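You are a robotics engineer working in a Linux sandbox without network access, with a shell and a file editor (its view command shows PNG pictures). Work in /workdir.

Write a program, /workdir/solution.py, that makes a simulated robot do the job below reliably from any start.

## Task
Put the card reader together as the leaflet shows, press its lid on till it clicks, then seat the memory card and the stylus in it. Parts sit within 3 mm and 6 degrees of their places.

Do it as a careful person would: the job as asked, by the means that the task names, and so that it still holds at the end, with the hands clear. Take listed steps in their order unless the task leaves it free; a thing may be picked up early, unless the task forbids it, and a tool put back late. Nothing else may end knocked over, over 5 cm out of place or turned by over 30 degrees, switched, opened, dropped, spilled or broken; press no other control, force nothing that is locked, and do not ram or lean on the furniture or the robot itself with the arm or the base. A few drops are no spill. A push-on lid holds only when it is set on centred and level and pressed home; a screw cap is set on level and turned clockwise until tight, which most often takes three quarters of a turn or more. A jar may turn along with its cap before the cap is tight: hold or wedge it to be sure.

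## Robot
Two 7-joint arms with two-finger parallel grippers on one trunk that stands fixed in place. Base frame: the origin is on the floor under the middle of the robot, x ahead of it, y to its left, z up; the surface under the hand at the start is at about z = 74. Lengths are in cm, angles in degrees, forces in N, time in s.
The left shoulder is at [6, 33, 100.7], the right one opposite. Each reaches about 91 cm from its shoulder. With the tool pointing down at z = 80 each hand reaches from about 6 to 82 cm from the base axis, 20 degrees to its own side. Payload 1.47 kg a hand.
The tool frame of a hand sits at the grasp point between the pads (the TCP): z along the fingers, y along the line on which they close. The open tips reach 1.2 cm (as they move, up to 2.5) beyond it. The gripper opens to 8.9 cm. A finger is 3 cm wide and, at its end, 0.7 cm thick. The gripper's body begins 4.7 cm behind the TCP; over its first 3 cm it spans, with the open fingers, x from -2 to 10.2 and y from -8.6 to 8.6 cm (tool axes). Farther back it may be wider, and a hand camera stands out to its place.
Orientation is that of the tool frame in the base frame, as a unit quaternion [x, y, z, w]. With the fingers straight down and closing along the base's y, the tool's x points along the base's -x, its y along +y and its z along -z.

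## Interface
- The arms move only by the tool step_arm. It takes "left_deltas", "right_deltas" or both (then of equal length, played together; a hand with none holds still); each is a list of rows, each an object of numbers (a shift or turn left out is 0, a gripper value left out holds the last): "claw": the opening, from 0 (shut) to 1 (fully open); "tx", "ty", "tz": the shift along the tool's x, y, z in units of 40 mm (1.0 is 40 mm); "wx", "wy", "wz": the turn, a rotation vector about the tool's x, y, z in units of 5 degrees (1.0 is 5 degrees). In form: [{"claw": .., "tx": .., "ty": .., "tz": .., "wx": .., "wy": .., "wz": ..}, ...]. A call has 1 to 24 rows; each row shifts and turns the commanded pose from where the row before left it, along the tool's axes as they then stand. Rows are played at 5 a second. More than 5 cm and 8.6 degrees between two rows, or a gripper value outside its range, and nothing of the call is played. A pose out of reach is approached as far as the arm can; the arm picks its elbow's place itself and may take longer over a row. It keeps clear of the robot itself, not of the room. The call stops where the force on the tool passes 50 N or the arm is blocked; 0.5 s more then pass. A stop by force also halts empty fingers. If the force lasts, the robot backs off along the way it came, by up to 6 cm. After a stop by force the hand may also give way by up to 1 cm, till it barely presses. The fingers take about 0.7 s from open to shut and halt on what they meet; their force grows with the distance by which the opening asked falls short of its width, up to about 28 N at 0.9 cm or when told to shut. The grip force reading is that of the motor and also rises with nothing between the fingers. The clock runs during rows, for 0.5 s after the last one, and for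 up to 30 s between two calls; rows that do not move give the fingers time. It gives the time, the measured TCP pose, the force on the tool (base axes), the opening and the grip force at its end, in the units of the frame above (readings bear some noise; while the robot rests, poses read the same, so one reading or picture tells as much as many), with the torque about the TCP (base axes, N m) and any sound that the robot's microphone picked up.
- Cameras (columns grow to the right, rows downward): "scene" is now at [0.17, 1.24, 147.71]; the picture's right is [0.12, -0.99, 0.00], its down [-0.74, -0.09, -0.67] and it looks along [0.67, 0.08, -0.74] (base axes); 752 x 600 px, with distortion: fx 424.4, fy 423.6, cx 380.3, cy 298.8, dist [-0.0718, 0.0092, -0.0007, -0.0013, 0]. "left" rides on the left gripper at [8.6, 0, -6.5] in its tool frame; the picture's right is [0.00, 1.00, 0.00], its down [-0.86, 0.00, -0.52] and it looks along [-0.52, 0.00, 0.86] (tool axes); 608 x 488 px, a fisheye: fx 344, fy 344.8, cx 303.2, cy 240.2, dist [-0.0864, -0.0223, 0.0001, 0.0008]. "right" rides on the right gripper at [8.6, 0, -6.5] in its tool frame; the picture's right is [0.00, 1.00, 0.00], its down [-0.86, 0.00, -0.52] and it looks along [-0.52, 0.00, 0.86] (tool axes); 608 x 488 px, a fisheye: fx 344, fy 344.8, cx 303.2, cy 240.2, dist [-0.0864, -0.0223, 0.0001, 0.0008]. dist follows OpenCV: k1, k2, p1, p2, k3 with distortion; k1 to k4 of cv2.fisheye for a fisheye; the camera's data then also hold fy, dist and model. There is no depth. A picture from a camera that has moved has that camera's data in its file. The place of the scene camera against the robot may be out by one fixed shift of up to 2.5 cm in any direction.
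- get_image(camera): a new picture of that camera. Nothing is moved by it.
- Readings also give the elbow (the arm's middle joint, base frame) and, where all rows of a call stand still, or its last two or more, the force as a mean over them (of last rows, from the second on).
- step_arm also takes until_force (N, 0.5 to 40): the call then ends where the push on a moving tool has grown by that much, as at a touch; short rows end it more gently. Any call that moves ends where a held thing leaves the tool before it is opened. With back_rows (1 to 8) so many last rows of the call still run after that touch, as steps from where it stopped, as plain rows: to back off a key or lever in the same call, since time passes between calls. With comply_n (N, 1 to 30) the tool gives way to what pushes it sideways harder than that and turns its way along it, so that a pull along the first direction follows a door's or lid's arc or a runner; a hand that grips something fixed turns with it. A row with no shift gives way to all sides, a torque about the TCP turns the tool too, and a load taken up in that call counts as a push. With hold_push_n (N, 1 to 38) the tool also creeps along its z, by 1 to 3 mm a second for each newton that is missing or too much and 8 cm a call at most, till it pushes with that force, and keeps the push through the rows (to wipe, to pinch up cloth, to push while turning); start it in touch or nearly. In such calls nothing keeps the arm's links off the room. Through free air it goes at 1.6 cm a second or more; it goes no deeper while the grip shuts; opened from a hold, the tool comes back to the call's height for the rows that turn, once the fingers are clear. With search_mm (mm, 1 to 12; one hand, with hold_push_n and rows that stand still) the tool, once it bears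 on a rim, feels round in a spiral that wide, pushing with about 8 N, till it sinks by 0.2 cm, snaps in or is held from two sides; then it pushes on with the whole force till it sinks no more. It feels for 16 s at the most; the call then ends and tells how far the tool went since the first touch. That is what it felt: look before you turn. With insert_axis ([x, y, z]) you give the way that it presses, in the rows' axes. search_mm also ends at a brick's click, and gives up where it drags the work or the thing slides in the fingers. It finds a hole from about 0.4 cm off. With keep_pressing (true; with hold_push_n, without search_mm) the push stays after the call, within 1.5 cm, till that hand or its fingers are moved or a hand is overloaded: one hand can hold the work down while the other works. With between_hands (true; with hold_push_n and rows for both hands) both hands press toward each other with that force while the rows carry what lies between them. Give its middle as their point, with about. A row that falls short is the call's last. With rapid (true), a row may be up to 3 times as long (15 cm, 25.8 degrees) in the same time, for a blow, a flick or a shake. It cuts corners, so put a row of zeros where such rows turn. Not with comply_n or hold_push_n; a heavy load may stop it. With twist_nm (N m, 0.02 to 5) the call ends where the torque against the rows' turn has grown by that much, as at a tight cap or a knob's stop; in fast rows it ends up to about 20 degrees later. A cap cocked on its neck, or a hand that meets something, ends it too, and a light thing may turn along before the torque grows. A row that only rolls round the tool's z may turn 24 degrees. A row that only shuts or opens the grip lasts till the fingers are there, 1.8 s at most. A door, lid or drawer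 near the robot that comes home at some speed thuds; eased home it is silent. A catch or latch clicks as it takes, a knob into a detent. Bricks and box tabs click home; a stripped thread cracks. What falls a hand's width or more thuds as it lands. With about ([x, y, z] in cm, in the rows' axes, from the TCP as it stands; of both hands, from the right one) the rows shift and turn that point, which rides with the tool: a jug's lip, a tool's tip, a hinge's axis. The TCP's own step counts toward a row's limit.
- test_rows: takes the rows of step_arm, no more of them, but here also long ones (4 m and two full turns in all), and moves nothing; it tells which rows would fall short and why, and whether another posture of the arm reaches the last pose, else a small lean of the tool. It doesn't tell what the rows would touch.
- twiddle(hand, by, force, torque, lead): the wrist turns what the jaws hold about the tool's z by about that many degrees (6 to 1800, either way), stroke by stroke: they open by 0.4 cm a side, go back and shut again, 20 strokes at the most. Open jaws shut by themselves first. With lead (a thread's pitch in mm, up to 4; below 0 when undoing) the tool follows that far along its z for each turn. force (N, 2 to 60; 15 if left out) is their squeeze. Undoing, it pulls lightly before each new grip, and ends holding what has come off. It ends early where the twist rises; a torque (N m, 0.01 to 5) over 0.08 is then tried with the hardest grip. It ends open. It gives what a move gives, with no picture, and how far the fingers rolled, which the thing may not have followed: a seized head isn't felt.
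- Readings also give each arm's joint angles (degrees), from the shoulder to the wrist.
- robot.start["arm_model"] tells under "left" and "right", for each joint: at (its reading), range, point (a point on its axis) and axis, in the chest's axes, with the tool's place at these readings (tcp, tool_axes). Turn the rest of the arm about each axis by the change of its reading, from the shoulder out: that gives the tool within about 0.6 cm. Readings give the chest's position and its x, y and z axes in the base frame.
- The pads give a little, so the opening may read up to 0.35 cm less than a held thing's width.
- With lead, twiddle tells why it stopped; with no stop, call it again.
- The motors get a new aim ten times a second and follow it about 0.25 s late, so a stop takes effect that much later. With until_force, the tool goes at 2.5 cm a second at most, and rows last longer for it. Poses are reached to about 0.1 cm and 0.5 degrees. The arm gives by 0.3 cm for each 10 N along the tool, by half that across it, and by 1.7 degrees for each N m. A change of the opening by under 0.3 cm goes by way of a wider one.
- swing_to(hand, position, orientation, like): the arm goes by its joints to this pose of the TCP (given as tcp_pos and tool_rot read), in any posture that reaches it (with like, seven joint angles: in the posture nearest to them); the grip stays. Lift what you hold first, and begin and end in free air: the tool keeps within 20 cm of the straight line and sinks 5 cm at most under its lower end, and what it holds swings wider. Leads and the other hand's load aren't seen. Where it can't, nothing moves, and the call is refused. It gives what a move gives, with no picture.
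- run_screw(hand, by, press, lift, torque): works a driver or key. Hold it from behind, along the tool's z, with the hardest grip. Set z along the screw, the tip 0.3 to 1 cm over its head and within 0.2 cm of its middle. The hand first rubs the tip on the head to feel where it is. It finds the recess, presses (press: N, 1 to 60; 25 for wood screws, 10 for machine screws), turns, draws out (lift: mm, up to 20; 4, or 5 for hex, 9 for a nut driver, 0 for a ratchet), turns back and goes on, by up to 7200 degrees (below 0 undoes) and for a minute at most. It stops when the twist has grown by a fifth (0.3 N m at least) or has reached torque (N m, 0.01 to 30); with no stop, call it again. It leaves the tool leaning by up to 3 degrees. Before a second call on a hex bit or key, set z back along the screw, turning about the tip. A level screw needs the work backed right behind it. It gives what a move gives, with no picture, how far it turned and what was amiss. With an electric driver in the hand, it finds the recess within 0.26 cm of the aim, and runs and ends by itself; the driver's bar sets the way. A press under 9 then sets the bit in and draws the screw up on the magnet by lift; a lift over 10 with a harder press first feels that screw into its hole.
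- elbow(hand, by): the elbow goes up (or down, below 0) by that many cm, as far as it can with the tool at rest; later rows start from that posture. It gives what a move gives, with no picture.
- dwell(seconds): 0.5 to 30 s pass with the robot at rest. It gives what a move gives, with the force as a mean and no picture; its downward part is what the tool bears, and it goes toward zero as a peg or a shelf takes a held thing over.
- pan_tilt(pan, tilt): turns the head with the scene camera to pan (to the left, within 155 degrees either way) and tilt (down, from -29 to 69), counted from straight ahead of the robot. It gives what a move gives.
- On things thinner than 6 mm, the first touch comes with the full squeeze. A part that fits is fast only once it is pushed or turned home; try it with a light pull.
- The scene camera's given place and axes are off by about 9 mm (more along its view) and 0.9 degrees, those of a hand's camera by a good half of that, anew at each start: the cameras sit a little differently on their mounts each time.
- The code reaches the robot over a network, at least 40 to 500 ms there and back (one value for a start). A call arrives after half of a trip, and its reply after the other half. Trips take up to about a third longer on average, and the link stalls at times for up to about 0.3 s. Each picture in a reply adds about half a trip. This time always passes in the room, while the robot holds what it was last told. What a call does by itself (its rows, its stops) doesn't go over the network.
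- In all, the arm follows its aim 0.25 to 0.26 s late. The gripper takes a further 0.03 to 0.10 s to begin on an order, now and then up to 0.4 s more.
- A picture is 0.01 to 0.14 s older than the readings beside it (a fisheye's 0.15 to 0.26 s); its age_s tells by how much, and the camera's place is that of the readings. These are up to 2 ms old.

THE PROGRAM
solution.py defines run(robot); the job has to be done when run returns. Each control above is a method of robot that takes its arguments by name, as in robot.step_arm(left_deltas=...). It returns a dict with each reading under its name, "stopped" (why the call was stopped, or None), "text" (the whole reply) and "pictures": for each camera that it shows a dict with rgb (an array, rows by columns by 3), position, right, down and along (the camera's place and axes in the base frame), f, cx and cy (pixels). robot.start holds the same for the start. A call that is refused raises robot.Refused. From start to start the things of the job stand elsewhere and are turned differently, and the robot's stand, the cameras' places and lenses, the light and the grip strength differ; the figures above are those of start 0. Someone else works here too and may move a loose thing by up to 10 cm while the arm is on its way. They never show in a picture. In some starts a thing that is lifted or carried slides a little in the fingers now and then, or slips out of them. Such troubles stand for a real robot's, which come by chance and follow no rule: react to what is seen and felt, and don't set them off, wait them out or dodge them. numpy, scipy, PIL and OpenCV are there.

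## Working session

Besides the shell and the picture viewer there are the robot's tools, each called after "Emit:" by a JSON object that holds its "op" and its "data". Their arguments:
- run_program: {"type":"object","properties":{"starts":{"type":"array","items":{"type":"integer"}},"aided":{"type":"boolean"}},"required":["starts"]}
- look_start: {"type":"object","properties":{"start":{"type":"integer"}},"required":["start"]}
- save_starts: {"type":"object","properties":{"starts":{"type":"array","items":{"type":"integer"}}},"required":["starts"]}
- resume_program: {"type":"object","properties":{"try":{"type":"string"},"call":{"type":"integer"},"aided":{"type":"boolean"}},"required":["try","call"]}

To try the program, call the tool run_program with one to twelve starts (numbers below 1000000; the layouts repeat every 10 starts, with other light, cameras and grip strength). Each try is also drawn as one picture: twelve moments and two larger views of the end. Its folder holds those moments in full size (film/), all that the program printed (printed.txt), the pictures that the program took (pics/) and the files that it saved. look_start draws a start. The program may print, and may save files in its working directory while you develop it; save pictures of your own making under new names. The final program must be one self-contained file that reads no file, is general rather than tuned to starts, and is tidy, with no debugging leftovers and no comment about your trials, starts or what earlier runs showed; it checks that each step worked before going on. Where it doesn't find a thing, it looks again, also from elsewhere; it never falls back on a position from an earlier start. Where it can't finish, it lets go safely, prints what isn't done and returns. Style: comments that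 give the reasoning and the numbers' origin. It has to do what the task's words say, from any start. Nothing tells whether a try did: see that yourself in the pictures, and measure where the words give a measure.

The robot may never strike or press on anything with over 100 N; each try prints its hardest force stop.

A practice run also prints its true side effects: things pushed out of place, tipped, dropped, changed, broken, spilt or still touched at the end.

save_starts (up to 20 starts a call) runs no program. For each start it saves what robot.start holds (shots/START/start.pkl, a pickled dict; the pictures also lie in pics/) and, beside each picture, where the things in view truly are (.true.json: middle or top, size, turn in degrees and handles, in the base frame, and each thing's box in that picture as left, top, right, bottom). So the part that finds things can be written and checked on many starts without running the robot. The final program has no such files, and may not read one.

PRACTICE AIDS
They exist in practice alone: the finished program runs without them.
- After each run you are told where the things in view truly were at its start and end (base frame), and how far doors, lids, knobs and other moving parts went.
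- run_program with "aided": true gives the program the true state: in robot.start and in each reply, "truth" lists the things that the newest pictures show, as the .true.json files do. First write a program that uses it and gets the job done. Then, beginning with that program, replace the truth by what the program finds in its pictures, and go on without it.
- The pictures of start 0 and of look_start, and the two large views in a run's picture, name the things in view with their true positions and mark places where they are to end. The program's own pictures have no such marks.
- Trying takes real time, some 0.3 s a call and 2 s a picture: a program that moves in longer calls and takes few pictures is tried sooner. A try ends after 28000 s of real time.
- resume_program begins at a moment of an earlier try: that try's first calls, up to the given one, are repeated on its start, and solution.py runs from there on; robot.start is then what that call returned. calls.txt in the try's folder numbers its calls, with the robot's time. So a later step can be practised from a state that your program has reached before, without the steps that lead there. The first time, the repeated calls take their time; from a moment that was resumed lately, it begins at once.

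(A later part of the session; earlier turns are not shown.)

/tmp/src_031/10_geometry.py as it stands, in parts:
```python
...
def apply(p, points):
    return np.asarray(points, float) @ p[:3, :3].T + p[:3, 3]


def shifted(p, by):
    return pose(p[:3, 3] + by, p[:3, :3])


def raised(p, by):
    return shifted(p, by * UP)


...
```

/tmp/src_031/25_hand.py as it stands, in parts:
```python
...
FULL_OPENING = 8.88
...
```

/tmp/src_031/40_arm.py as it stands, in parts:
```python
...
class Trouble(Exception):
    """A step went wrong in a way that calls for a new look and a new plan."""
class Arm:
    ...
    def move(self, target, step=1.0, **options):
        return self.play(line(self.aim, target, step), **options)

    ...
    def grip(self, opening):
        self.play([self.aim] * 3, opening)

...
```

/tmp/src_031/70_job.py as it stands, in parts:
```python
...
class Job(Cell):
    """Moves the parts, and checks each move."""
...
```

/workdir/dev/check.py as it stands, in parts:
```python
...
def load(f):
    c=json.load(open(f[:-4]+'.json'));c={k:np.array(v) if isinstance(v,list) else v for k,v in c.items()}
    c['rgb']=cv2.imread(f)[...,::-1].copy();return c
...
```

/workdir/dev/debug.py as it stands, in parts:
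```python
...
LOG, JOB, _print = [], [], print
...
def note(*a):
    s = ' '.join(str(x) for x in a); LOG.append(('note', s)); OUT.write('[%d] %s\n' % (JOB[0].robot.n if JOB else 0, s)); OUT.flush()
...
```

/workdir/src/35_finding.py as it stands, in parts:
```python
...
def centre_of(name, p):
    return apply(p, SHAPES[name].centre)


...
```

```bash
cd /workdir/dev && cat > inject2.py <<'E'

# ---- development only: lets go of a part above the reader, to practise the recovery
MOST_TRIES = 45
DROPS = dict(card=3, stylus=2)
_feel = Job.feel_in
RNG = []
def _feel_in(arm, home, entry, doubt):
    name = arm.load[0]
    if not RNG: RNG.append(np.random.default_rng(int(abs(arm.tcp[0, 3] * 1e4))))
    rng = RNG[0]
    if DROPS.get(name):
        DROPS[name] -= 1
        lid = JOB[0].things['lid']
        at = apply(lid, np.r_[rng.uniform([-3.2, -1.5], [3.5, 1.5]), 0])
        by = at - centre_of(name, arm.aim @ arm.load[1]); by[2] = rng.uniform(0.3, 2.0)
        arm.move(raised(arm.aim, by[2]), 0.5)
        arm.move(shifted(arm.aim, by * [1, 1, 0]), 0.6)
        load, arm.load = arm.load, None
        arm.grip(min(arm.width + 3, FULL_OPENING)); arm.move(raised(arm.aim, 3), 0.6); arm.grip(0)
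        arm.load = load
        note('!! INJECTED', name, 'at', at)
        raise Trouble('injected drop of the ' + name)
    return _feel(arm, home, entry, doubt)
Job.feel_in = staticmethod(_feel_in)
E
./build.sh dev/debug.py dev/inject2.py; sed -n 90,315p ../src/40_arm.py
```

```text
    lean = least_turn(-UP, p[:3, 2])
    return heading(-lean.T @ p[:3, 0]), turn_vector(lean)


def between(a, b, share):
    turn = turn_vector(b[:3, :3] @ a[:3, :3].T)
    return pose(a[:3, 3] + share * (b[:3, 3] - a[:3, 3]), spin(share * turn) @ a[:3, :3])


def line(a, b, step, turn_step=7.0):
    """Poses from a to b, evenly spaced."""
    shift, turn = norm(b[:3, 3] - a[:3, 3]), norm(turn_vector(b[:3, :3] @ a[:3, :3].T))
    count = max(1, int(np.ceil(max(shift / step, turn / turn_step))))
    return [between(a, b, share) for share in np.arange(1, count + 1) / count]


def leg(a, b, turn, pace, relief, points, upright=False):
    """Poses from a to b: up, across and down, so that the points clear all by 1.5 cm.

    upright: halfway, the tool points straight down.
    """
    (yaw0, lean0), (_, lean1) = yaw_and_lean(a), yaw_and_lean(b)
    start, shift, halfway = a[:3, 3], (b - a)[:3, 3], (lean0 + lean1) / 2 * (not upright)
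    leaning = 2 * max(norm(lean0 - halfway), norm(lean1 - halfway))
    count = int(max(norm(shift) / pace, (abs(turn) + leaning) / 7.5)) + 1
    leans = np.vstack([np.linspace(lean0, halfway, 3 * count, endpoint=False),
                       np.linspace(halfway, lean1, 3 * count + 1)])
    fine = np.array([pose(start + s * shift, attitude(yaw0 + s * turn, lean))
                     for s, lean in zip(np.linspace(0, 1, len(leans)), leans)])
    needed = fine[:, 2, 3] + 1.5 - relief.room(relief.wide, fine, points)
    path = fine[::6].copy()
    # A straight slope will do where it is clear all along; else the way is level.
    if (needed > fine[:, 2, 3]).any():
        path[:, 2, 3] = np.maximum(path[:, 2, 3], needed.max())
    return line(a, path[0], 2.5) + list(path[1:]) + line(path[-1], b, 1.5)


class Trouble(Exception):
    """A step went wrong in a way that calls for a new look and a new plan."""


class Arm:
    """One arm with its gripper and camera."""
    # With the second joint at 0, the first and third lie on one axis. There the arm can trade
    # turns between them almost without moving, so that is where it waits.
    HOME_JOINTS = [-32, 0, 0, 116, 0, 64, -90]

    def __init__(self, robot, side):
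        self.robot, self.side = robot, side
        self.sign = 1 if side == 'left' else -1
        self.home = pose([45.9, 57.9 * self.sign, 97.3], attitude(122 * self.sign))
        self.clicks = 0  # how many the microphone has picked up
        self.read(robot.start)
        self.aim = self.tcp.copy()  # rows add up on the commanded pose, which no reading gives
        chest = pose(robot.start['chest position'], np.transpose(robot.start['chest axes']))
        self.shoulder = apply(chest, robot.start['arm_model'][side]['point'][0])
        self.mount = Mount()
        given = View(robot.start['pictures'][side], self.mount).given
        self.camera_on_tool = pose((inverse(self.tcp) @ given)[:3, 3], ry(-31.05) @ rz(90))
        self.load = None  # the name of what it holds, and its pose in the tool's frame
        self.width = 0.0  # of what it holds, between the pads

    def read(self, reply):
        self.reply = reply
        self.tcp = pose(reply[f'{self.side}_tcp_pos'],
                        Rotation.from_quat(reply[f'{self.side}_tool_rot']).as_matrix())
        self.opening = float(np.clip(reply[f'{self.side}_grip_width'], 0, FULL_OPENING))
        self.joints = reply[f'{self.side}_joint angles']
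        self.twist = self.sign * self.joints[6]
        self.clicks += any(sound in reply.get('text', '') for sound in ('snap', 'click'))

    def play(self, poses, opening=None, **options):
        """Goes through the poses, one a row. Returns why it ended early or short, if it did."""
        steps = np.diff([p[:3] for p in [self.aim] + poses], axis=0)
        length = norm(steps * [20, 20, 20, 1], (1, 2)).sum()  # turns count at a lever of 20 cm
        for first in range(0, len(poses), 24):
            rows = []
            for p in poses[first:first + 24]:
                step = inverse(self.aim) @ p
                values = np.r_[step[:3, 3] / 4, turn_vector(step[:3, :3]) / 5]
                rows.append(dict(zip(('tx', 'ty', 'tz', 'wx', 'wy', 'wz'), values.tolist())))
                if opening is not None:
                    rows[-1]['claw'] = float(np.clip(opening / FULL_OPENING, 0, 1))
                self.aim = p
            self.read(self.robot.step_arm(**{f'{self.side}_deltas': rows}, **options))
            astray = (norm(self.tcp[:3, 3] - self.aim[:3, 3]) > 1.0
                      or norm(turn_vector(self.tcp[:3, :3].T @ self.aim[:3, :3])) > 4
                      or 'out of reach' in self.reply['text'])
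            if self.reply['stopped'] or astray or 'hold_push_n' in options:
                self.aim = self.tcp.copy()
                return self.reply['stopped'] or ('fell short' if astray else None)
        # By chance, long moves land up to 3 mm off and short ones about 0.6 mm. So it is
        # the short ones that tell a lasting gap between the commanded and the true pose.
        if 0.05 < length < 4.5:
            self.aim = between(self.aim, self.tcp, 0.6)
        return None

    def move(self, target, step=1.0, **options):
        return self.play(line(self.aim, target, step), **options)

    def settle(self, target, **options):
        """Makes up for what the last move has landed off its target by, down to 1 mm."""
        for _ in range(2):
            if norm(self.tcp[:3, 3] - target[:3, 3]) > 0.1:
                stopped = self.play([target] * 2, **options)
                if stopped:
                    return stopped
        return None

    def grip(self, opening):
        self.play([self.aim] * 3, opening)

    def holds(self):
        """The pads give, so that a held thing's width may read up to 0.35 cm short."""
        return self.opening > max(self.width - 0.45, 0.05)

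    def points(self, opening=None):
        """Points on the hand and on its load, while the fingers go to another opening."""
        widths = sorted([self.opening, self.opening if opening is None else opening])
        points = list(hand_points(*np.round(widths, 1)))
        if self.load:
            points.append(apply(self.load[1], SHAPES[self.load[0]].points[::3]))
        return np.vstack(points)

    def raise_elbow(self):
        with contextlib.suppress(self.robot.Refused):  # it is on top already
            self.read(self.robot.elbow(hand=self.side, by=30))

    def swing_home(self):
        """Goes home by the joints, which takes back the turns that they gather on their ways."""
        near = shifted(self.home, [0, -3 * self.sign, 0])  # a swing needs somewhere to go
        with contextlib.suppress(self.robot.Refused):  # then the old posture has to do
            self.read(self.robot.swing_to(
                hand=self.side, position=near[:3, 3].tolist(), like=self.HOME_JOINTS,
                orientation=Rotation.from_matrix(near[:3, :3]).as_quat().tolist()))
            self.aim = self.tcp.copy()

    def untangle(self):
        """With a joint at its stop: up and back into free air, easing the last joint, then home."""
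        for _ in range(10):
            x, _, z = self.aim[:3, 3]
            # A swing strays by up to 20 cm and sinks by up to 5 cm.
            if x < 55 and z > TABLE + 20:
                return self.swing_home()
            by = [-5 * (x > 54 and z > TABLE + 12), 0, 4 * (z < TABLE + 21)]
            self.move(yawed(shifted(self.aim, by), 8 * np.sign(self.twist)), 2)
        return None

    def travel(self, target, relief, opening=None):
        """Goes to a pose. An elbow that has swung aside brings the shoulder to its stops."""
        for remedy in (self.raise_elbow, self.untangle, self.raise_elbow, None):
            stopped = self.play(self.way_to(target, relief, opening), opening)
            if not stopped:
                if abs(self.joints[2]) > 60 and target is not self.home:
                    self.raise_elbow()
                return
            if 'held thing left' in stopped:
                raise Trouble('a part has slipped out of the fingers')
            if stopped != 'fell short' or not remedy:
                break
            remedy()
        raise Trouble(f'the {self.side} arm did not arrive ({stopped})')

    def way_to(self, target, relief, opening):
        """Poses that lead to a target over all that stands in the way."""
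        def swing(a, b):
            return heading(b - self.shoulder) - heading(a - self.shoulder)

        def toll(way):
            stretch, bend = posture(self.shoulder, np.array(way))[:2]
            # Where the wrist passes through straight it may flip, and the last joint with it.
            return max(p[2, 3] for p in way) + 100 * ((stretch > 64.4) | (bend < 20)).mean()

        start, end, points = self.aim[:3, 3], target[:3, 3], self.points(opening)
        (yaw0, lean0), (yaw1, lean1) = yaw_and_lean(self.aim), yaw_and_lean(target)
        pace = 3.0 if self.load else 4.2
        # Turn the way round that keeps the last joint off its stop.
        turn = posture(self.shoulder, target)[2] - self.twist + swing(start, end)
        turn += wrap(yaw1 - yaw0 - turn)
        way = leg(self.aim, target, turn, pace, relief, points)
        way = min(way, leg(self.aim, target, turn, pace, relief, points, True),
                  key=lambda option: toll(option) + 3 * (option is not way))
        if toll(way) > max(start[2], end[2]) + 8:
            # The camera would swing over something tall: draw back, and turn where there is room.
            near = np.array([46, (start[1] + end[1]) / 2, TABLE + 12])
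            first, last = swing(start, near), swing(near, end)
            stops = [self.aim, pose(near, attitude(yaw0 + first, lean0)),
                     pose(near, attitude(yaw1 - last, lean1)), target]
            detour = [p for a, b, by in zip(stops, stops[1:], (first, turn - first - last, last))
                      for p in leg(a, b, by, pace, relief, points)]
            way = min(way, detour, key=toll)
        return way + [target] * 2  # two rows more, to come to rest

    def look(self):
        """A picture from the hand's camera, with the fingers marked as hiding part of it."""
        view = View(self.robot.get_image(camera=self.side)['pictures'][self.side], self.mount)
        view.tool = view.given @ inverse(self.camera_on_tool)
        opening = round(self.opening, 2)
        view.hand = [(finger_shape(opening), view.tool), (knuckle_shape(opening), view.tool)]
        return view


def calibrate(views):
    """Finds how a hand's camera really sits, from its open fingers in these views."""
    # In the lightest pixels of all the pictures, only the fingers stay dark.
    view, mount = copy.copy(views[0]), views[0].mount
    view.show(np.max([v.image for v in views], 0))
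    fingers, view.hand = Guess(*view.hand[0], [0.001] * 6), view.hand[1:]
    axes = view.camera[:3, :3]
    shifts = grid(1.6, 1.6, 0.16, np.arange(-2.8, 2.9, 0.2))
    found = best_pose([view], fingers.shape, [fingers.pose], shifts @ axes.T, gap=4)[1]
    mount.error = mount.error @ pose((fingers.pose - found)[:3, 3] @ axes)
    # The fingers' model is rougher than the fit takes it to be, by about a factor of three.
    mount.certainty = fit([fingers], [view], (8, 4, 2, 2), mounts=[mount])[6:, 6:] / 9


def recalibrate(views, things):
    """Refines the cameras' seats and the things together: all pictures must agree on them."""
    guesses = {}
    for name in things.keys() - {'leaflet'}:
        flat = laid_flat(name, things[name])
        guesses[name] = (Guess(SHAPES[name], things[name], [1, 1, 1, 5, 5, 5]) if flat is None
                         else Guess(SHAPES[name], flat, FLAT))
    fit(list(guesses.values()), views, (4, 2, 1.5), scene_of(things, guesses),
        {view.mount: None for view in views}, 200)
    things.update({name: guess.pose for name, guess in guesses.items()})
```

Emit:
{"op": "run_program", "data": {"starts": [3300,3301,3302,3303,3304,3305,3306,3307,3308,3309]}}

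```text
start 3300: the program ran to its end; ended at 1255 s after 571 calls; force stops 0; side effects: rd card on the floor; picture: runs/032_start3300/film.png
truly, at the start (base frame, cm): reader shell middle [67.7, -1.1, 74.6], turned -98.0 degrees; circuit board middle [58.3, -1.9, 74.8], turned -156.0 degrees; battery pack middle [53.8, 14.2, 74.9], turned -7.0 degrees; brass sleeve middle [49.3, -4.8, 75.4], turned -64.0 degrees; red button middle [52.3, -0.2, 75.1], turned 164.0 degrees; light pipe middle [68.4, -18.6, 75.2], turned -106.0 degrees; memory card middle [72.0, -13.5, 76.0], turned -90.0 degrees; reader stylus tool middle [68.7, -2.4, 75.6], turned -13.0 degrees; reader lid middle [72.2, 12.4, 75.2], turned -98.0 degrees
truly, at the end (base frame, cm): reader shell middle [40.1, 3.9, 74.6], turned 1.0 degrees; circuit board middle [38.7, 3.9, 75.5], turned 1.0 degrees; brass sleeve middle [43.0, 5.4, 75.7], turned -158.0 degrees; red button middle [37.4, 3.1, 76.4], turned 39.0 degrees; light pipe middle [39.5, 3.0, 76.1], turned 162.0 degrees; reader stylus tool middle [58.2, -10.9, 77.4], turned 29.0 degrees; reader lid middle [40.1, 3.9, 75.8], turned 1.0 degrees
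Setback with the shell: a part has slipped out of the fingers.
Setback with the sleeve: a part has slipped out of the fingers.
Setback with the pipe: a part has slipped out of the fingers.
Setback with the pipe: the right arm did not arrive (fell short).
Setback with the pipe: the right arm did not arrive (fell short).
Setback with the pipe: a part has slipped out of the fingers.
Setback with the card: injected drop of the card.
Setback with the card: the card is nowhere to be seen.
Setback with the card: the card is nowhere to be seen.
Not in place: card, stylus
calls 571 real 2084 cpu 276

start 3301: the program ran to its end; ended at 1690 s after 637 calls; force stops 0; side effects: none; picture: runs/032_start3301/film.png
truly, at the start (base frame, cm): reader shell middle [64.0, 7.6, 74.6], turned -64.0 degrees; circuit board middle [54.6, 16.2, 74.8], turned 1.0 degrees; battery pack middle [43.7, 9.7, 74.9], turned -60.0 degrees; brass sleeve middle [53.3, -8.4, 75.4], turned 59.0 degrees; red button middle [58.0, -3.2, 75.1], turned 32.0 degrees; light pipe middle [58.1, -11.6, 75.2], turned 44.0 degrees; memory card middle [72.0, -3.5, 76.0], turned -90.0 degrees; reader stylus tool middle [65.6, 4.8, 76.2], turned -54.0 degrees; reader lid middle [73.9, 42.8, 75.2], turned -3.0 degrees; leaflet middle [86.2, 2.1, 87.3], turned -84.0 degrees
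truly, at the end (base frame, cm): reader shell middle [45.4, 0.5, 74.6], turned 6.0 degrees; brass sleeve middle [48.1, 2.3, 75.7], turned -81.0 degrees; red button middle [42.8, -0.5, 76.4], turned 130.0 degrees; memory card middle [43.6, 1.6, 76.6], turned 6.0 degrees; reader stylus tool middle [48.1, 2.3, 77.7], turned 6.0 degrees; reader lid middle [45.4, 0.5, 75.8], turned 6.0 degrees
Setback with the card: injected drop of the card.
Setback with the card: the fingers missed the card.
Setback with the card: the fingers missed the card.
Setback with the card: injected drop of the card.
Setback with the card: there is no way to get hold of the card.
Setback with the card: injected drop of the card.
Setback with the stylus: injected drop of the stylus.
Setback with the stylus: injected drop of the stylus.
The card reader is put together.
calls 637 real 2593 cpu 400

start 3302: the program ran to its end; ended at 1767 s after 676 calls; force stops 0; side effects: none; picture: runs/032_start3302/film.png
truly, at the start (base frame, cm): reader shell middle [69.6, 9.3, 74.6], turned -122.0 degrees; circuit board middle [78.3, 29.5, 74.8], turned 130.0 degrees; battery pack middle [60.6, 19.9, 74.9], turned 30.0 degrees; brass sleeve middle [78.5, 1.0, 75.4], turned -132.0 degrees; red button middle [59.5, -17.0, 75.1], turned -2.0 degrees; light pipe middle [63.9, -18.0, 75.2], turned -172.0 degrees; memory card middle [77.0, -8.5, 76.0], turned -90.0 degrees; reader stylus tool middle [70.3, 7.5, 75.7], turned -140.0 degrees; reader lid middle [60.9, -2.8, 75.2], turned 171.0 degrees
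truly, at the end (base frame, cm): reader shell middle [42.8, 0.7, 74.6], turned 2.0 degrees; brass sleeve middle [45.7, 2.3, 75.7], turned -178.0 degrees; red button middle [40.1, -0.2, 76.4], turned -108.0 degrees; memory card middle [41.2, 1.8, 76.6], turned 1.0 degrees; reader stylus tool middle [45.7, 2.3, 77.7], turned 1.0 degrees; reader lid middle [42.8, 0.7, 75.8], turned 2.0 degrees
Setback with the card: injected drop of the card.
Setback with the card: injected drop of the card.
Setback with the card: injected drop of the card.
Setback with the card: the fingers missed the card.
Setback with the card: the card is not where it was.
Setback with the card: the fingers missed the card.
Setback with the stylus: injected drop of the stylus.
Setback with the stylus: injected drop of the stylus.
The card reader is put together.
calls 676 real 2762 cpu 480

start 3303: the program ran to its end; ended at 1713 s after 580 calls; force stops 0; side effects: none; picture: runs/032_start3303/film.png
truly, at the start (base frame, cm): reader shell middle [48.8, -14.1, 74.6], turned 12.0 degrees; circuit board middle [59.1, 26.1, 75.4], turned 32.0 degrees; battery pack middle [60.0, 14.0, 74.9], turned -91.0 degrees; brass sleeve middle [59.3, 18.9, 75.4], turned 140.0 degrees; red button middle [42.9, 5.5, 75.1], turned 164.0 degrees; light pipe middle [56.5, -1.5, 75.2], turned 48.0 degrees; memory card middle [67.0, 1.5, 76.0], turned -90.0 degrees; reader stylus tool middle [67.1, -5.4, 77.4], turned -13.0 degrees; reader lid middle [58.6, 6.4, 75.2], turned 174.0 degrees; leaflet middle [79.2, 18.9, 87.3], turned -89.0 degrees
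truly, at the end (base frame, cm): reader shell middle [45.1, -1.8, 74.6], turned 2.0 degrees; brass sleeve middle [47.9, -0.2, 75.7], turned -20.0 degrees; red button middle [42.4, -2.7, 76.4], turned 96.0 degrees; memory card middle [43.4, -0.6, 76.6], turned 2.0 degrees; reader stylus tool middle [48.0, -0.2, 77.7], turned 2.0 degrees; reader lid middle [45.1, -1.8, 75.8], turned 2.0 degrees
Setback with the card: injected drop of the card.
Setback with the card: injected drop of the card.
Setback with the card: injected drop of the card.
Setback with the card: a part has slipped out of the fingers.
Setback with the stylus: injected drop of the stylus.
Setback with the stylus: injected drop of the stylus.
Setback with the stylus: the stylus lies differently from what was thought.
The card reader is put together.
calls 580 real 2509 cpu 356

start 3304: the program ran to its end; ended at 1933 s after 718 calls; force stops 0; side effects: rd stylus is still touched; picture: runs/032_start3304/film.png
truly, at the start (base frame, cm): reader shell middle [66.1, 1.3, 74.6], turned -96.0 degrees; circuit board middle [70.9, 2.2, 75.5], turned -60.0 degrees; battery pack middle [64.7, 22.2, 74.9], turned 90.0 degrees; brass sleeve middle [74.4, 9.9, 75.4], turned -158.0 degrees; red button middle [67.9, -28.2, 75.1], turned 169.0 degrees; light pipe middle [76.7, 3.8, 75.2], turned 111.0 degrees; memory card middle [72.0, -13.5, 76.0], turned -90.0 degrees; reader stylus tool middle [62.8, 1.8, 75.4], turned -137.0 degrees; reader lid middle [52.9, 10.8, 75.2], turned -141.0 degrees
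truly, at the end (base frame, cm): reader shell middle [43.2, -3.9, 74.6], turned 1.0 degrees; red button middle [40.5, -4.8, 76.4], turned -166.0 degrees; reader lid middle [43.2, -3.9, 75.8], turned 1.0 degrees
Setback with the board: a part has slipped out of the fingers.
Setback with the board: the board lies differently from what was thought.
Setback with the battery: a part has slipped out of the fingers.
Setback with the card: injected drop of the card.
Setback with the card: injected drop of the card.
Setback with the card: injected drop of the card.
Setback with the card: a part has slipped out of the fingers.
Setback with the stylus: a part has slipped out of the fingers.
Setback with the stylus: injected drop of the stylus.
Setback with the stylus: a part has slipped out of the fingers.
Setback with the stylus: injected drop of the stylus.
Setback with the stylus: the stylus is nowhere to be seen.
Setback with the stylus: the stylus is nowhere to be seen.
Not in place: stylus
calls 718 real 3005 cpu 615

start 3305: the program ran to its end; ended at 1561 s after 676 calls; force stops 0; side effects: none; picture: runs/032_start3305/film.png
truly, at the start (base frame, cm): reader shell middle [64.7, -14.4, 74.6], turned -86.0 degrees; circuit board middle [73.7, -11.8, 74.8], turned -93.0 degrees; battery pack middle [55.5, 20.1, 74.9], turned -46.0 degrees; brass sleeve middle [74.1, -24.6, 75.4], turned -142.0 degrees; red button middle [49.3, -16.6, 75.1], turned 54.0 degrees; light pipe middle [71.3, -4.5, 75.2], turned -160.0 degrees; memory card middle [72.0, -23.5, 76.0], turned -90.0 degrees; reader stylus tool middle [63.7, -18.6, 75.5], turned 146.0 degrees; reader lid middle [69.5, 4.7, 75.2], turned 106.0 degrees
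truly, at the end (base frame, cm): reader shell middle [46.8, -0.3, 74.6], turned 0.0 degrees; brass sleeve middle [49.7, 1.2, 75.7], turned 67.0 degrees; red button middle [44.0, -1.1, 76.4], turned 176.0 degrees; light pipe middle [46.2, -1.2, 76.1], turned 48.0 degrees; memory card middle [45.1, 0.9, 76.6], turned 0.0 degrees; reader stylus tool middle [49.7, 1.2, 77.7], turned 0.0 degrees; reader lid middle [46.8, -0.3, 75.8], turned 0.0 degrees
Setback with the board: a part has slipped out of the fingers.
Setback with the sleeve: a part has slipped out of the fingers.
Setback with the sleeve: there is no way to get hold of the sleeve.
Setback with the card: the card lies differently from what was thought.
Setback with the card: injected drop of the card.
Setback with the card: injected drop of the card.
Setback with the card: a part has slipped out of the fingers.
Setback with the card: injected drop of the card.
Setback with the stylus: injected drop of the stylus.
Setback with the stylus: injected drop of the stylus.
Setback with the stylus: the stylus lies differently from what was thought.
Setback with the stylus: a part has slipped out of the fingers.
The card reader is put together.
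calls 676 real 2603 cpu 411

start 3306: the program ran to its end; ended at 2481 s after 1354 calls; force stops 0; side effects: none; picture: runs/032_start3306/film.png
truly, at the start (base frame, cm): reader shell middle [62.9, -3.3, 74.6], turned 49.0 degrees; circuit board middle [52.0, 18.8, 74.8], turned -179.0 degrees; battery pack middle [50.4, 10.8, 74.9], turned 57.0 degrees; brass sleeve middle [55.1, -24.6, 75.4], turned 76.0 degrees; red button middle [40.6, -25.0, 75.1], turned 152.0 degrees; light pipe middle [64.1, -15.5, 75.2], turned -133.0 degrees; memory card middle [67.0, -18.5, 76.0], turned -90.0 degrees; reader stylus tool middle [57.9, -17.4, 75.0], turned -81.0 degrees; reader lid middle [65.1, 31.4, 75.2], turned 161.0 degrees
truly, at the end (base frame, cm): reader shell middle [46.2, -2.2, 74.6], turned 1.0 degrees; brass sleeve middle [49.1, -0.6, 75.7], turned 57.0 degrees; red button middle [43.5, -3.0, 76.4], turned -156.0 degrees; light pipe middle [45.7, -3.0, 76.1], turned -44.0 degrees; memory card middle [44.6, -1.0, 76.6], turned 1.0 degrees; reader stylus tool middle [35.8, -24.7, 77.4], turned -82.0 degrees; reader lid middle [46.2, -2.2, 75.8], turned 1.0 degrees
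left arm did not arrive (fell short).
Setback with the stylus: the left arm did not arrive (fell short).
Setback with the stylus: the left arm did not arrive (fell short).
Setback with the stylus: the left arm did not arrive (fell short).
Setback with the stylus: the left arm did not arrive (fell short).
Setback with the stylus: the left arm did not arrive (fell short).
Setback with the stylus: the left arm did not arrive (fell short).
Setback with the stylus: the left arm did not arrive (fell short).
Setback with the stylus: the left arm did not arrive (fell short).
Setback with the stylus: the left arm did not arrive (fell short).
Setback with the stylus: the left arm did not arrive (fell short).
Setback with the stylus: the left arm did not arrive (fell short).
Setback with the stylus: the left arm did not arrive (fell short).
Setback with the stylus: the left arm did not arrive (fell short).
Setback with the stylus: the left arm did not arrive (fell short).
Setback with the stylus: the left arm did not arrive (fell short).
Setback with the stylus: the left arm did not arrive (fell short).
Setback with the stylus: the left arm did not arrive (fell short).
Setback with the stylus: the left arm did not arrive (fell short).
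Setback with the stylus: the left arm did not arrive (fell short).
Setback with the stylus: the left arm did not arrive (fell short).
Setback with the stylus: the left arm did not arrive (fell short).
Setback with the stylus: the left arm did not arrive (fell short).
Setback with the stylus: the left arm did not arrive (fell short).
Setback with the stylus: the left arm did not arrive (fell short).
Setback with the stylus: the left arm did not arrive (fell short).
Setback with the stylus: the left arm did not arrive (fell short).
Setback with the stylus: the left arm did not arrive (fell short).
Setback with the stylus: the left arm did not arrive (fell short).
Setback with the stylus: the left arm did not arrive (fell short).
Setback with the stylus: the left arm did not arrive (fell short).
Setback with the stylus: the left arm did not arrive (fell short).
Setback with the stylus: the left arm did not arrive (fell short).
Setback with the stylus: the left arm did not arrive (fell short).
Setback with the stylus: the left arm did not arrive (fell short).
Setback with the stylus: the left arm did not arrive (fell short).
Setback with the stylus: the left arm did not arrive (fell short).
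Not in place: stylus
calls 1354 real 3156 cpu 647

start 3307: the program ran to its end; ended at 1393 s after 565 calls; force stops 0; side effects: none; picture: runs/032_start3307/film.png
truly, at the start (base frame, cm): reader shell middle [44.7, -11.9, 74.6], turned 78.0 degrees; circuit board middle [70.4, 5.5, 74.8], turned -146.0 degrees; battery pack middle [58.3, 6.6, 74.9], turned 120.0 degrees; brass sleeve middle [67.4, -4.6, 75.4], turned 93.0 degrees; red button middle [72.7, 11.3, 75.1], turned 18.0 degrees; light pipe middle [58.7, -6.4, 75.2], turned 32.0 degrees; memory card middle [72.0, -13.5, 76.0], turned -90.0 degrees; reader stylus tool middle [85.6, -24.5, 75.0], turned 28.0 degrees; reader lid middle [50.9, 16.5, 75.2], turned -72.0 degrees
truly, at the end (base frame, cm): reader shell middle [46.2, 0.5, 74.6], turned -1.0 degrees; brass sleeve middle [49.1, 1.9, 75.7], turned 177.0 degrees; red button middle [43.4, -0.2, 76.4], turned -132.0 degrees; memory card middle [44.6, 1.8, 76.6], turned -1.0 degrees; reader stylus tool middle [49.1, 1.9, 77.7], turned -2.0 degrees; reader lid middle [46.2, 0.5, 75.8], turned -1.0 degrees
Setback with the card: injected drop of the card.
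Setback with the card: injected drop of the card.
Setback with the card: injected drop of the card.
Setback with the stylus: injected drop of the stylus.
Setback with the stylus: injected drop of the stylus.
Setback with the stylus: the stylus lies differently from what was thought.
The card reader is put together.
calls 565 real 2340 cpu 346

start 3308: the program ran to its end; ended at 1791 s after 711 calls; force stops 0; side effects: none; picture: runs/032_start3308/film.png
truly, at the start (base frame, cm): reader shell middle [49.7, -14.2, 74.6], turned -75.0 degrees; circuit board middle [63.6, 11.0, 74.8], turned -134.0 degrees; battery pack middle [74.7, 23.2, 74.9], turned 40.0 degrees; brass sleeve middle [64.3, 1.3, 75.4], turned -179.0 degrees; red button middle [57.7, 5.5, 75.1], turned 123.0 degrees; light pipe middle [73.8, -12.6, 74.5], turned -170.0 degrees; memory card middle [72.2, -8.5, 76.0], turned -90.0 degrees; reader stylus tool middle [66.9, -14.4, 75.0], turned -166.0 degrees; reader lid middle [50.9, 13.6, 75.2], turned 60.0 degrees
truly, at the end (base frame, cm): reader shell middle [44.9, -2.2, 74.6], turned 1.0 degrees; red button middle [42.2, -3.0, 76.4], turned 20.0 degrees; reader lid middle [44.9, -2.2, 75.8], turned 1.0 degrees
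Setback with the pipe: a part has slipped out of the fingers.
Setback with the card: a part has slipped out of the fingers.
Setback with the card: injected drop of the card.
Setback with the card: injected drop of the card.
Setback with the card: injected drop of the card.
Setback with the stylus: injected drop of the stylus.
Setback with the stylus: injected drop of the stylus.
Setback with the stylus: the stylus is nowhere to be seen.
Setback with the stylus: the stylus is nowhere to be seen.
Not in place: stylus
calls 711 real 3070 cpu 694

start 3309: the program ran to its end; ended at 1575 s after 611 calls; force stops 0; side effects: none; picture: runs/032_start3309/film.png
truly, at the start (base frame, cm): reader shell middle [61.6, 1.5, 74.6], turned -84.0 degrees; circuit board middle [49.5, 5.6, 74.8], turned 16.0 degrees; battery pack middle [46.9, 22.1, 74.9], turned 150.0 degrees; brass sleeve middle [64.2, -13.4, 75.4], turned 127.0 degrees; red button middle [63.0, -19.9, 75.1], turned -43.0 degrees; light pipe middle [67.4, 4.2, 75.2], turned -33.0 degrees; memory card middle [67.0, -8.5, 76.0], turned -90.0 degrees; reader stylus tool middle [59.8, 2.3, 76.3], turned -130.0 degrees; reader lid middle [63.1, 13.3, 75.2], turned -14.0 degrees; leaflet middle [87.0, 11.4, 87.3], turned -70.0 degrees
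truly, at the end (base frame, cm): reader shell middle [43.9, -0.7, 74.6], turned 7.0 degrees; brass sleeve middle [46.5, 1.1, 75.7], turned -146.0 degrees; red button middle [41.3, -1.8, 76.4], turned 171.0 degrees; memory card middle [42.1, 0.3, 76.6], turned 7.0 degrees; reader stylus tool middle [46.6, 1.1, 77.7], turned 7.0 degrees; reader lid middle [43.9, -0.7, 75.8], turned 7.0 degrees
Setback with the card: injected drop of the card.
Setback with the card: injected drop of the card.
Setback with the card: the fingers missed the card.
Setback with the card: the fingers missed the card.
Setback with the card: injected drop of the card.
Setback with the stylus: injected drop of the stylus.
Setback with the stylus: injected drop of the stylus.
The card reader is put together.
calls 611 real 2484 cpu 361
```

```bash
cd /workdir/runs && for s in 3300 3304 3308; do echo "=== $s"; grep -n "INJECTED" 032_start$s/notes.txt | tail -1; awk '/INJECTED/{buf=""} {buf=buf"\n"$0} END{print buf}' 032_start$s/notes.txt | cut -c1-200 | head -24; done; echo === 3306; awk '/INJECTED/{buf=""} {buf=buf"\n"$0} END{print buf}' 032_start3306/notes.txt | cut -c1-260 | head -70; cat ../dev/seq.py
```

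```text
=== 3300
234:[452] !! INJECTED card at [37.    3.15 74.56]

[452] !! INJECTED card at [37.    3.15 74.56]
[452] !! Setback with the card: injected drop of the card.
[456] == advance card lost {'card'} t 1012
[456] search card
[458]     swing_to right [-36.3, -3.0, 7.4, 119.3, 0.7, 63.6, -87.4]
[462]     elbow left [8.6, 13.5, 59.8, 127.5, -29.8, 62.0, 147.2]
[462]    TEXT ['left hand out of reach, approached as far as the arm can: row 1']
[465]     swing_to left [-24.2, -3.0, -4.5, 119.2, -0.2, 63.7, -86.6]
[506]     swing_to left [-25.8, -3.0, -3.0, 119.4, -0.1, 63.4, -86.8]
[522] !! Setback with the card: the card is nowhere to be seen.
[526] == advance card lost {'card'} t 1164
[526] search card
[557]     swing_to left [-31.0, -2.9, 2.1, 119.2, 0.2, 63.7, -87.0]
[565] !! Setback with the card: the card is nowhere to be seen.
[571]     swing_to right [-22.1, -2.8, -6.6, 119.1, 0.0, 63.7, -86.7]
[571] !! Not in place: card, stylus
=== 3304
235:[597] !! INJECTED stylus at [41.91 -5.17 74.67]

[597] !! INJECTED stylus at [41.91 -5.17 74.67]
[597] !! Setback with the stylus: injected drop of the stylus.
[601] == advance stylus lost {'stylus'} t 1516
[601] search stylus
[607]     swing_to left [-27.2, -2.9, -1.5, 119.2, -0.2, 63.7, -86.7]
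[650]     swing_to left [-29.9, -2.8, 1.0, 119.1, 0.1, 63.8, -86.6]
[661]     swing_to right [-26.4, -2.8, -2.3, 119.1, -0.2, 63.7, -86.7]
[668] !! Setback with the stylus: the stylus is nowhere to be seen.
[672] == advance stylus lost {'stylus'} t 1778
[672] search stylus
[703]     swing_to left [-24.6, -2.8, -4.0, 119.1, -0.3, 63.7, -86.7]
[712] !! Setback with the stylus: the stylus is nowhere to be seen.
[718]     swing_to right [-28.0, -3.0, -0.7, 119.4, -0.2, 63.4, -86.5]
[718] !! Not in place: stylus
=== 3308
217:[591] !! INJECTED stylus at [44.91 -0.65 74.66]

[591] !! INJECTED stylus at [44.91 -0.65 74.66]
[591] !! Setback with the stylus: injected drop of the stylus.
[595] == advance stylus lost {'stylus'} t 1387
[595] search stylus
[598]     swing_to right [-27.4, -2.8, -1.4, 119.1, 0.1, 63.8, -86.6]
[602]     swing_to left [-24.9, -3.1, -3.8, 119.5, -0.2, 63.4, -86.6]
[645]     swing_to left [-26.4, -2.9, -2.4, 119.3, 0.0, 63.5, -86.6]
[655]     swing_to right [-29.7, -3.0, 0.9, 119.3, 0.2, 63.5, -87.1]
[662] !! Setback with the stylus: the stylus is nowhere to be seen.
[666] == advance stylus lost {'stylus'} t 1646
[666] search stylus
[697]     swing_to left [-27.4, -2.9, -1.4, 119.2, 0.0, 63.8, -86.8]
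[705] !! Setback with the stylus: the stylus is nowhere to be seen.
[711]     swing_to right [-26.4, -3.0, -2.3, 119.4, -0.2, 63.4, -86.6]
[711] !! Not in place: stylus
=== 3306

[498] !! INJECTED stylus at [47.16 -0.7  74.57]
[498] !! Setback with the stylus: injected drop of the stylus.
[502] == advance stylus lost {'stylus'} t 1230
[502] search stylus
[508]     swing_to left [-29.8, -2.9, 1.0, 119.2, 0.1, 63.6, -86.7]
[512]   found [ 35.87 -24.73  80.9 ] y-83.7 t180.0 [ 35.87 -24.73  77.45] None cpu 9
[512] == advance stylus lost set() t 1251
[512] plan stylus  ('left', 'w2.75', 'cost 17.4', '', 'tilt 60->30', 'goal [ 50.99 -17.27  75.  ] y-60.0 t90.0') cpu 8
[514]    TEXT ['left hand out of reach, approached as far as the arm can: row 20 (row 20: the arm would meet the other arm; short by 1.3 cm and 1.0 degrees)', 'stops so far: 1']
[514]    stop {} [ 30.89 -14.47  82.2 ] F [0.3, -0.1, 1.4] w 6.73 stopped in row 21 (left hand): the arm was blocked (arm near the other arm)
[514] !! Setback with the stylus: the left arm did not arrive (stopped in row 21 (left hand): the arm was blocked (arm near the other arm); the commanded pose is now the measured one).
[515]    TEXT ['stops so far: 1']
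[516]    TEXT ['stops so far: 1']
[517]    TEXT ['stops so far: 1']
[518]    TEXT ['stops so far: 1']
[518] == advance stylus lost set() t 1288
[518] plan stylus  ('left', 'w2.75', 'cost 20.3', '', 'tilt 60->30', 'goal [ 50.99 -17.27  75.  ] y-60.0 t90.0') cpu 7
[519]    TEXT ['left hand out of reach, approached as far as the arm can: row 2 (row 2: the arm would meet the other arm; short by 2.0 cm and 2.0 degrees)', 'stops so far: 1']
[520]     elbow left [55.9, 27.1, 27.4, 114.0, -74.0, 69.2, 126.5]
[520]    TEXT ['left hand out of reach, approached as far as the arm can: row 1', 'stops so far: 1']
[521]    TEXT ['left hand out of reach, approached as far as the arm can: row 2 (row 2: the arm would meet the other arm; short by 3.9 cm and 4.0 degrees)', 'stops so far: 1']
[522]    TEXT ['stops so far: 1']
[523]    TEXT ['stops so far: 1']
[524]    TEXT ['stops so far: 1']
[525]     swing_to left [-16.4, -3.0, -12.2, 119.3, -0.6, 63.6, -86.4]
[525]    TEXT ['stops so far: 1']
[526]    TEXT ['left hand out of reach, approached as far as the arm can: row 20 (row 20: the arm would meet the other arm; short by 2.0 cm and 2.0 degrees)', 'stops so far: 1']
[527]     elbow left [65.1, 31.2, 17.0, 112.2, -74.2, 65.8, 129.7]
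[527]    TEXT ['left hand out of reach, approached as far as the arm can: row 1', 'stops so far: 1']
[528]    TEXT ['left hand out of reach, approached as far as the arm can: row 2 (row 2: the arm would meet the other arm; short by 3.3 cm and 3.0 degrees)', 'stops so far: 1']
[528] !! Setback with the stylus: the left arm did not arrive (fell short).
[529]    TEXT ['stops so far: 1']
[530]    TEXT ['left hand out of reach, approached as far as the arm can: row 1 (row 1: the arm would meet the other arm; short by 0.4 cm and 0.0 degrees)', 'stops so far: 1']
[531]    TEXT ['stops so far: 1']
[532]    TEXT ['stops so far: 1']
[532] == advance stylus lost set() t 1319
[532] plan stylus  ('left', 'w2.75', 'cost 23.3', '', 'tilt 60->30', 'goal [ 50.99 -17.27  75.  ] y-60.0 t90.0') cpu 7
[533]    TEXT ['left hand out of reach, approached as far as the arm can: row 2 (row 2: the arm would meet the other arm; short by 3.4 cm and 3.0 degrees)', 'stops so far: 1']
[534]     elbow left [65.1, 31.2, 17.0, 112.2, -74.2, 65.8, 129.7]
[534]    TEXT ['left hand out of reach, approached as far as the arm can: row 1', 'stops so far: 1']
[535]    TEXT ['left hand out of reach, approached as far as the arm can: row 2 (row 2: the arm would meet the other arm; short by 3.4 cm and 3.0 degrees)', 'stops so far: 1']
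[536]    TEXT ['left hand out of reach, approached as far as the arm can: row 1 (row 1: the arm would meet the other arm; short by 2.0 cm and 4.0 degrees)', 'stops so far: 1']
[537]    TEXT ['left hand out of reach, approached as far as the arm can: row 1 (row 1: the arm would meet the other arm; short by 2.0 cm and 4.0 degrees)', 'stops so far: 1']
[538]    TEXT ['left hand out of reach, approached as far as the arm can: row 1 (row 1: the arm would meet the other arm; short by 2.0 cm and 4.0 degrees)', 'stops so far: 1']
[539]    TEXT ['left hand out of reach, approached as far as the arm can: row 1 (row 1: the arm would meet the other arm; short by 2.0 cm and 4.0 degrees)', 'stops so far: 1']
[540]    TEXT ['left hand out of reach, approached as far as the arm can: row 1 (row 1: the arm would meet the other arm; short by 2.0 cm and 4.0 degrees)', 'stops so far: 1']
[541]    TEXT ['left hand out of reach, approached as far as the arm can: row 1 (row 1: the arm would meet the other arm; short by 2.0 cm and 4.0 degrees)', 'stops so far: 1']
[542]    TEXT ['left hand out of reach, approached as far as the arm can: row 1 (row 1: the arm would meet the other arm; short by 2.0 cm and 4.0 degrees)', 'stops so far: 1']
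[543]    TEXT ['left hand out of reach, approached as far as the arm can: row 1 (row 1: the arm would meet the other arm; short by 2.0 cm and 4.0 degrees)', 'stops so far: 1']
[544]    TEXT ['left hand out of reach, approached as far as the arm can: row 1 (row 1: the arm would meet the other arm; short by 2.0 cm and 4.0 degrees)', 'stops so far: 1']
[545]    TEXT ['left hand out of reach, approached as far as the arm can: row 1 (row 1: the arm would meet the other arm; short by 2.0 cm and 4.0 degrees)', 'stops so far: 1']
[546]    TEXT ['left hand out of reach, approached as far as the arm can: row 2 (row 2: the arm would meet the other arm; short by 3.4 cm and 3.0 degrees)', 'stops so far: 1']
[547]     elbow left [65.1, 31.2, 17.0, 112.2, -74.2, 65.8, 129.7]
[547]    TEXT ['left hand out of reach, approached as far as the arm can: row 1', 'stops so far: 1']
[548]    TEXT ['left hand out of reach, approached as far as the arm can: row 2 (row 2: the arm would meet the other arm; short by 3.5 cm and 3.0 degrees)', 'stops so far: 1']
[548] !! Setback with the stylus: the left arm did not arrive (fell short).
[549]    TEXT ['stops so far: 1']
[550]    TEXT ['left hand out of reach, approached as far as the arm can: row 1 (row 1: the arm would meet the other arm; short by 0.4 cm and 0.0 degrees)', 'stops so far: 1']
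[551]    TEXT ['stops so far: 1']
[552]    TEXT ['stops so far: 1']
[552] == advance stylus lost set() t 1346
[552] plan stylus  ('left', 'w2.75', 'cost 26.2', '', 'tilt 60->30', 'goal [ 50.99 -17.27  75.  ] y-60.0 t90.0') cpu 7
[553]    TEXT ['left hand out of reach, approached as far as the arm can: row 2 (row 2: the arm would meet the other arm; short by 3.4 cm and 3.0 degrees)', 'stops so far: 1']
[554]     elbow left [65.1, 31.2, 17.0, 112.2, -74.2, 65.8, 129.7]
[554]    TEXT ['left hand out of reach, approached as far as the arm can: row 1', 'stops so far: 1']
[555]    TEXT ['left hand out of reach, approached as far as the arm can: row 2 (row 2: the arm would meet the other arm; short by 3.3 cm and 3.0 degrees)', 'stops so far: 1']
[556]    TEXT ['left hand out of reach, approached as far as the arm can: row 1 (row 1: the arm would meet the other arm; short by 2.0 cm and 4.0 degrees)', 'stops so far: 1']
[557]    TEXT ['left hand out of reach, approached as far as the arm can: row 1 (row 1: the arm would meet the other arm; short by 2.0 cm and 4.0 degrees)', 'stops so far: 1']
[558]    TEXT ['left hand out of reach, approached as far as the arm can: row 1 (row 1: the arm would meet the other arm; short by 2.0 cm and 4.0 degrees)', 'stops so far: 1']
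"""seq.py RUNDIR n1 n2 ... -> /tmp/a.png : whole pictures, labelled"""
import sys,glob,os,json
sys.path.insert(0,'/workdir/dev')
from vis import *
ims=[]
for n in sys.argv[2:]:
    f=glob.glob(f'/workdir/runs/{sys.argv[1]}/pics/{int(n):03d}_*.png')[0]
    im=cv2.resize(cv2.imread(f),(532,427));c=json.load(open(f[:-4]+'.json'))
    cv2.putText(im,os.path.basename(f)[:-4]+' '+str(np.round(c['position'],1)),(4,16),0,.5,(0,0,255),2);ims.append(im)
sheet(ims,3,'/tmp/a.png')
```

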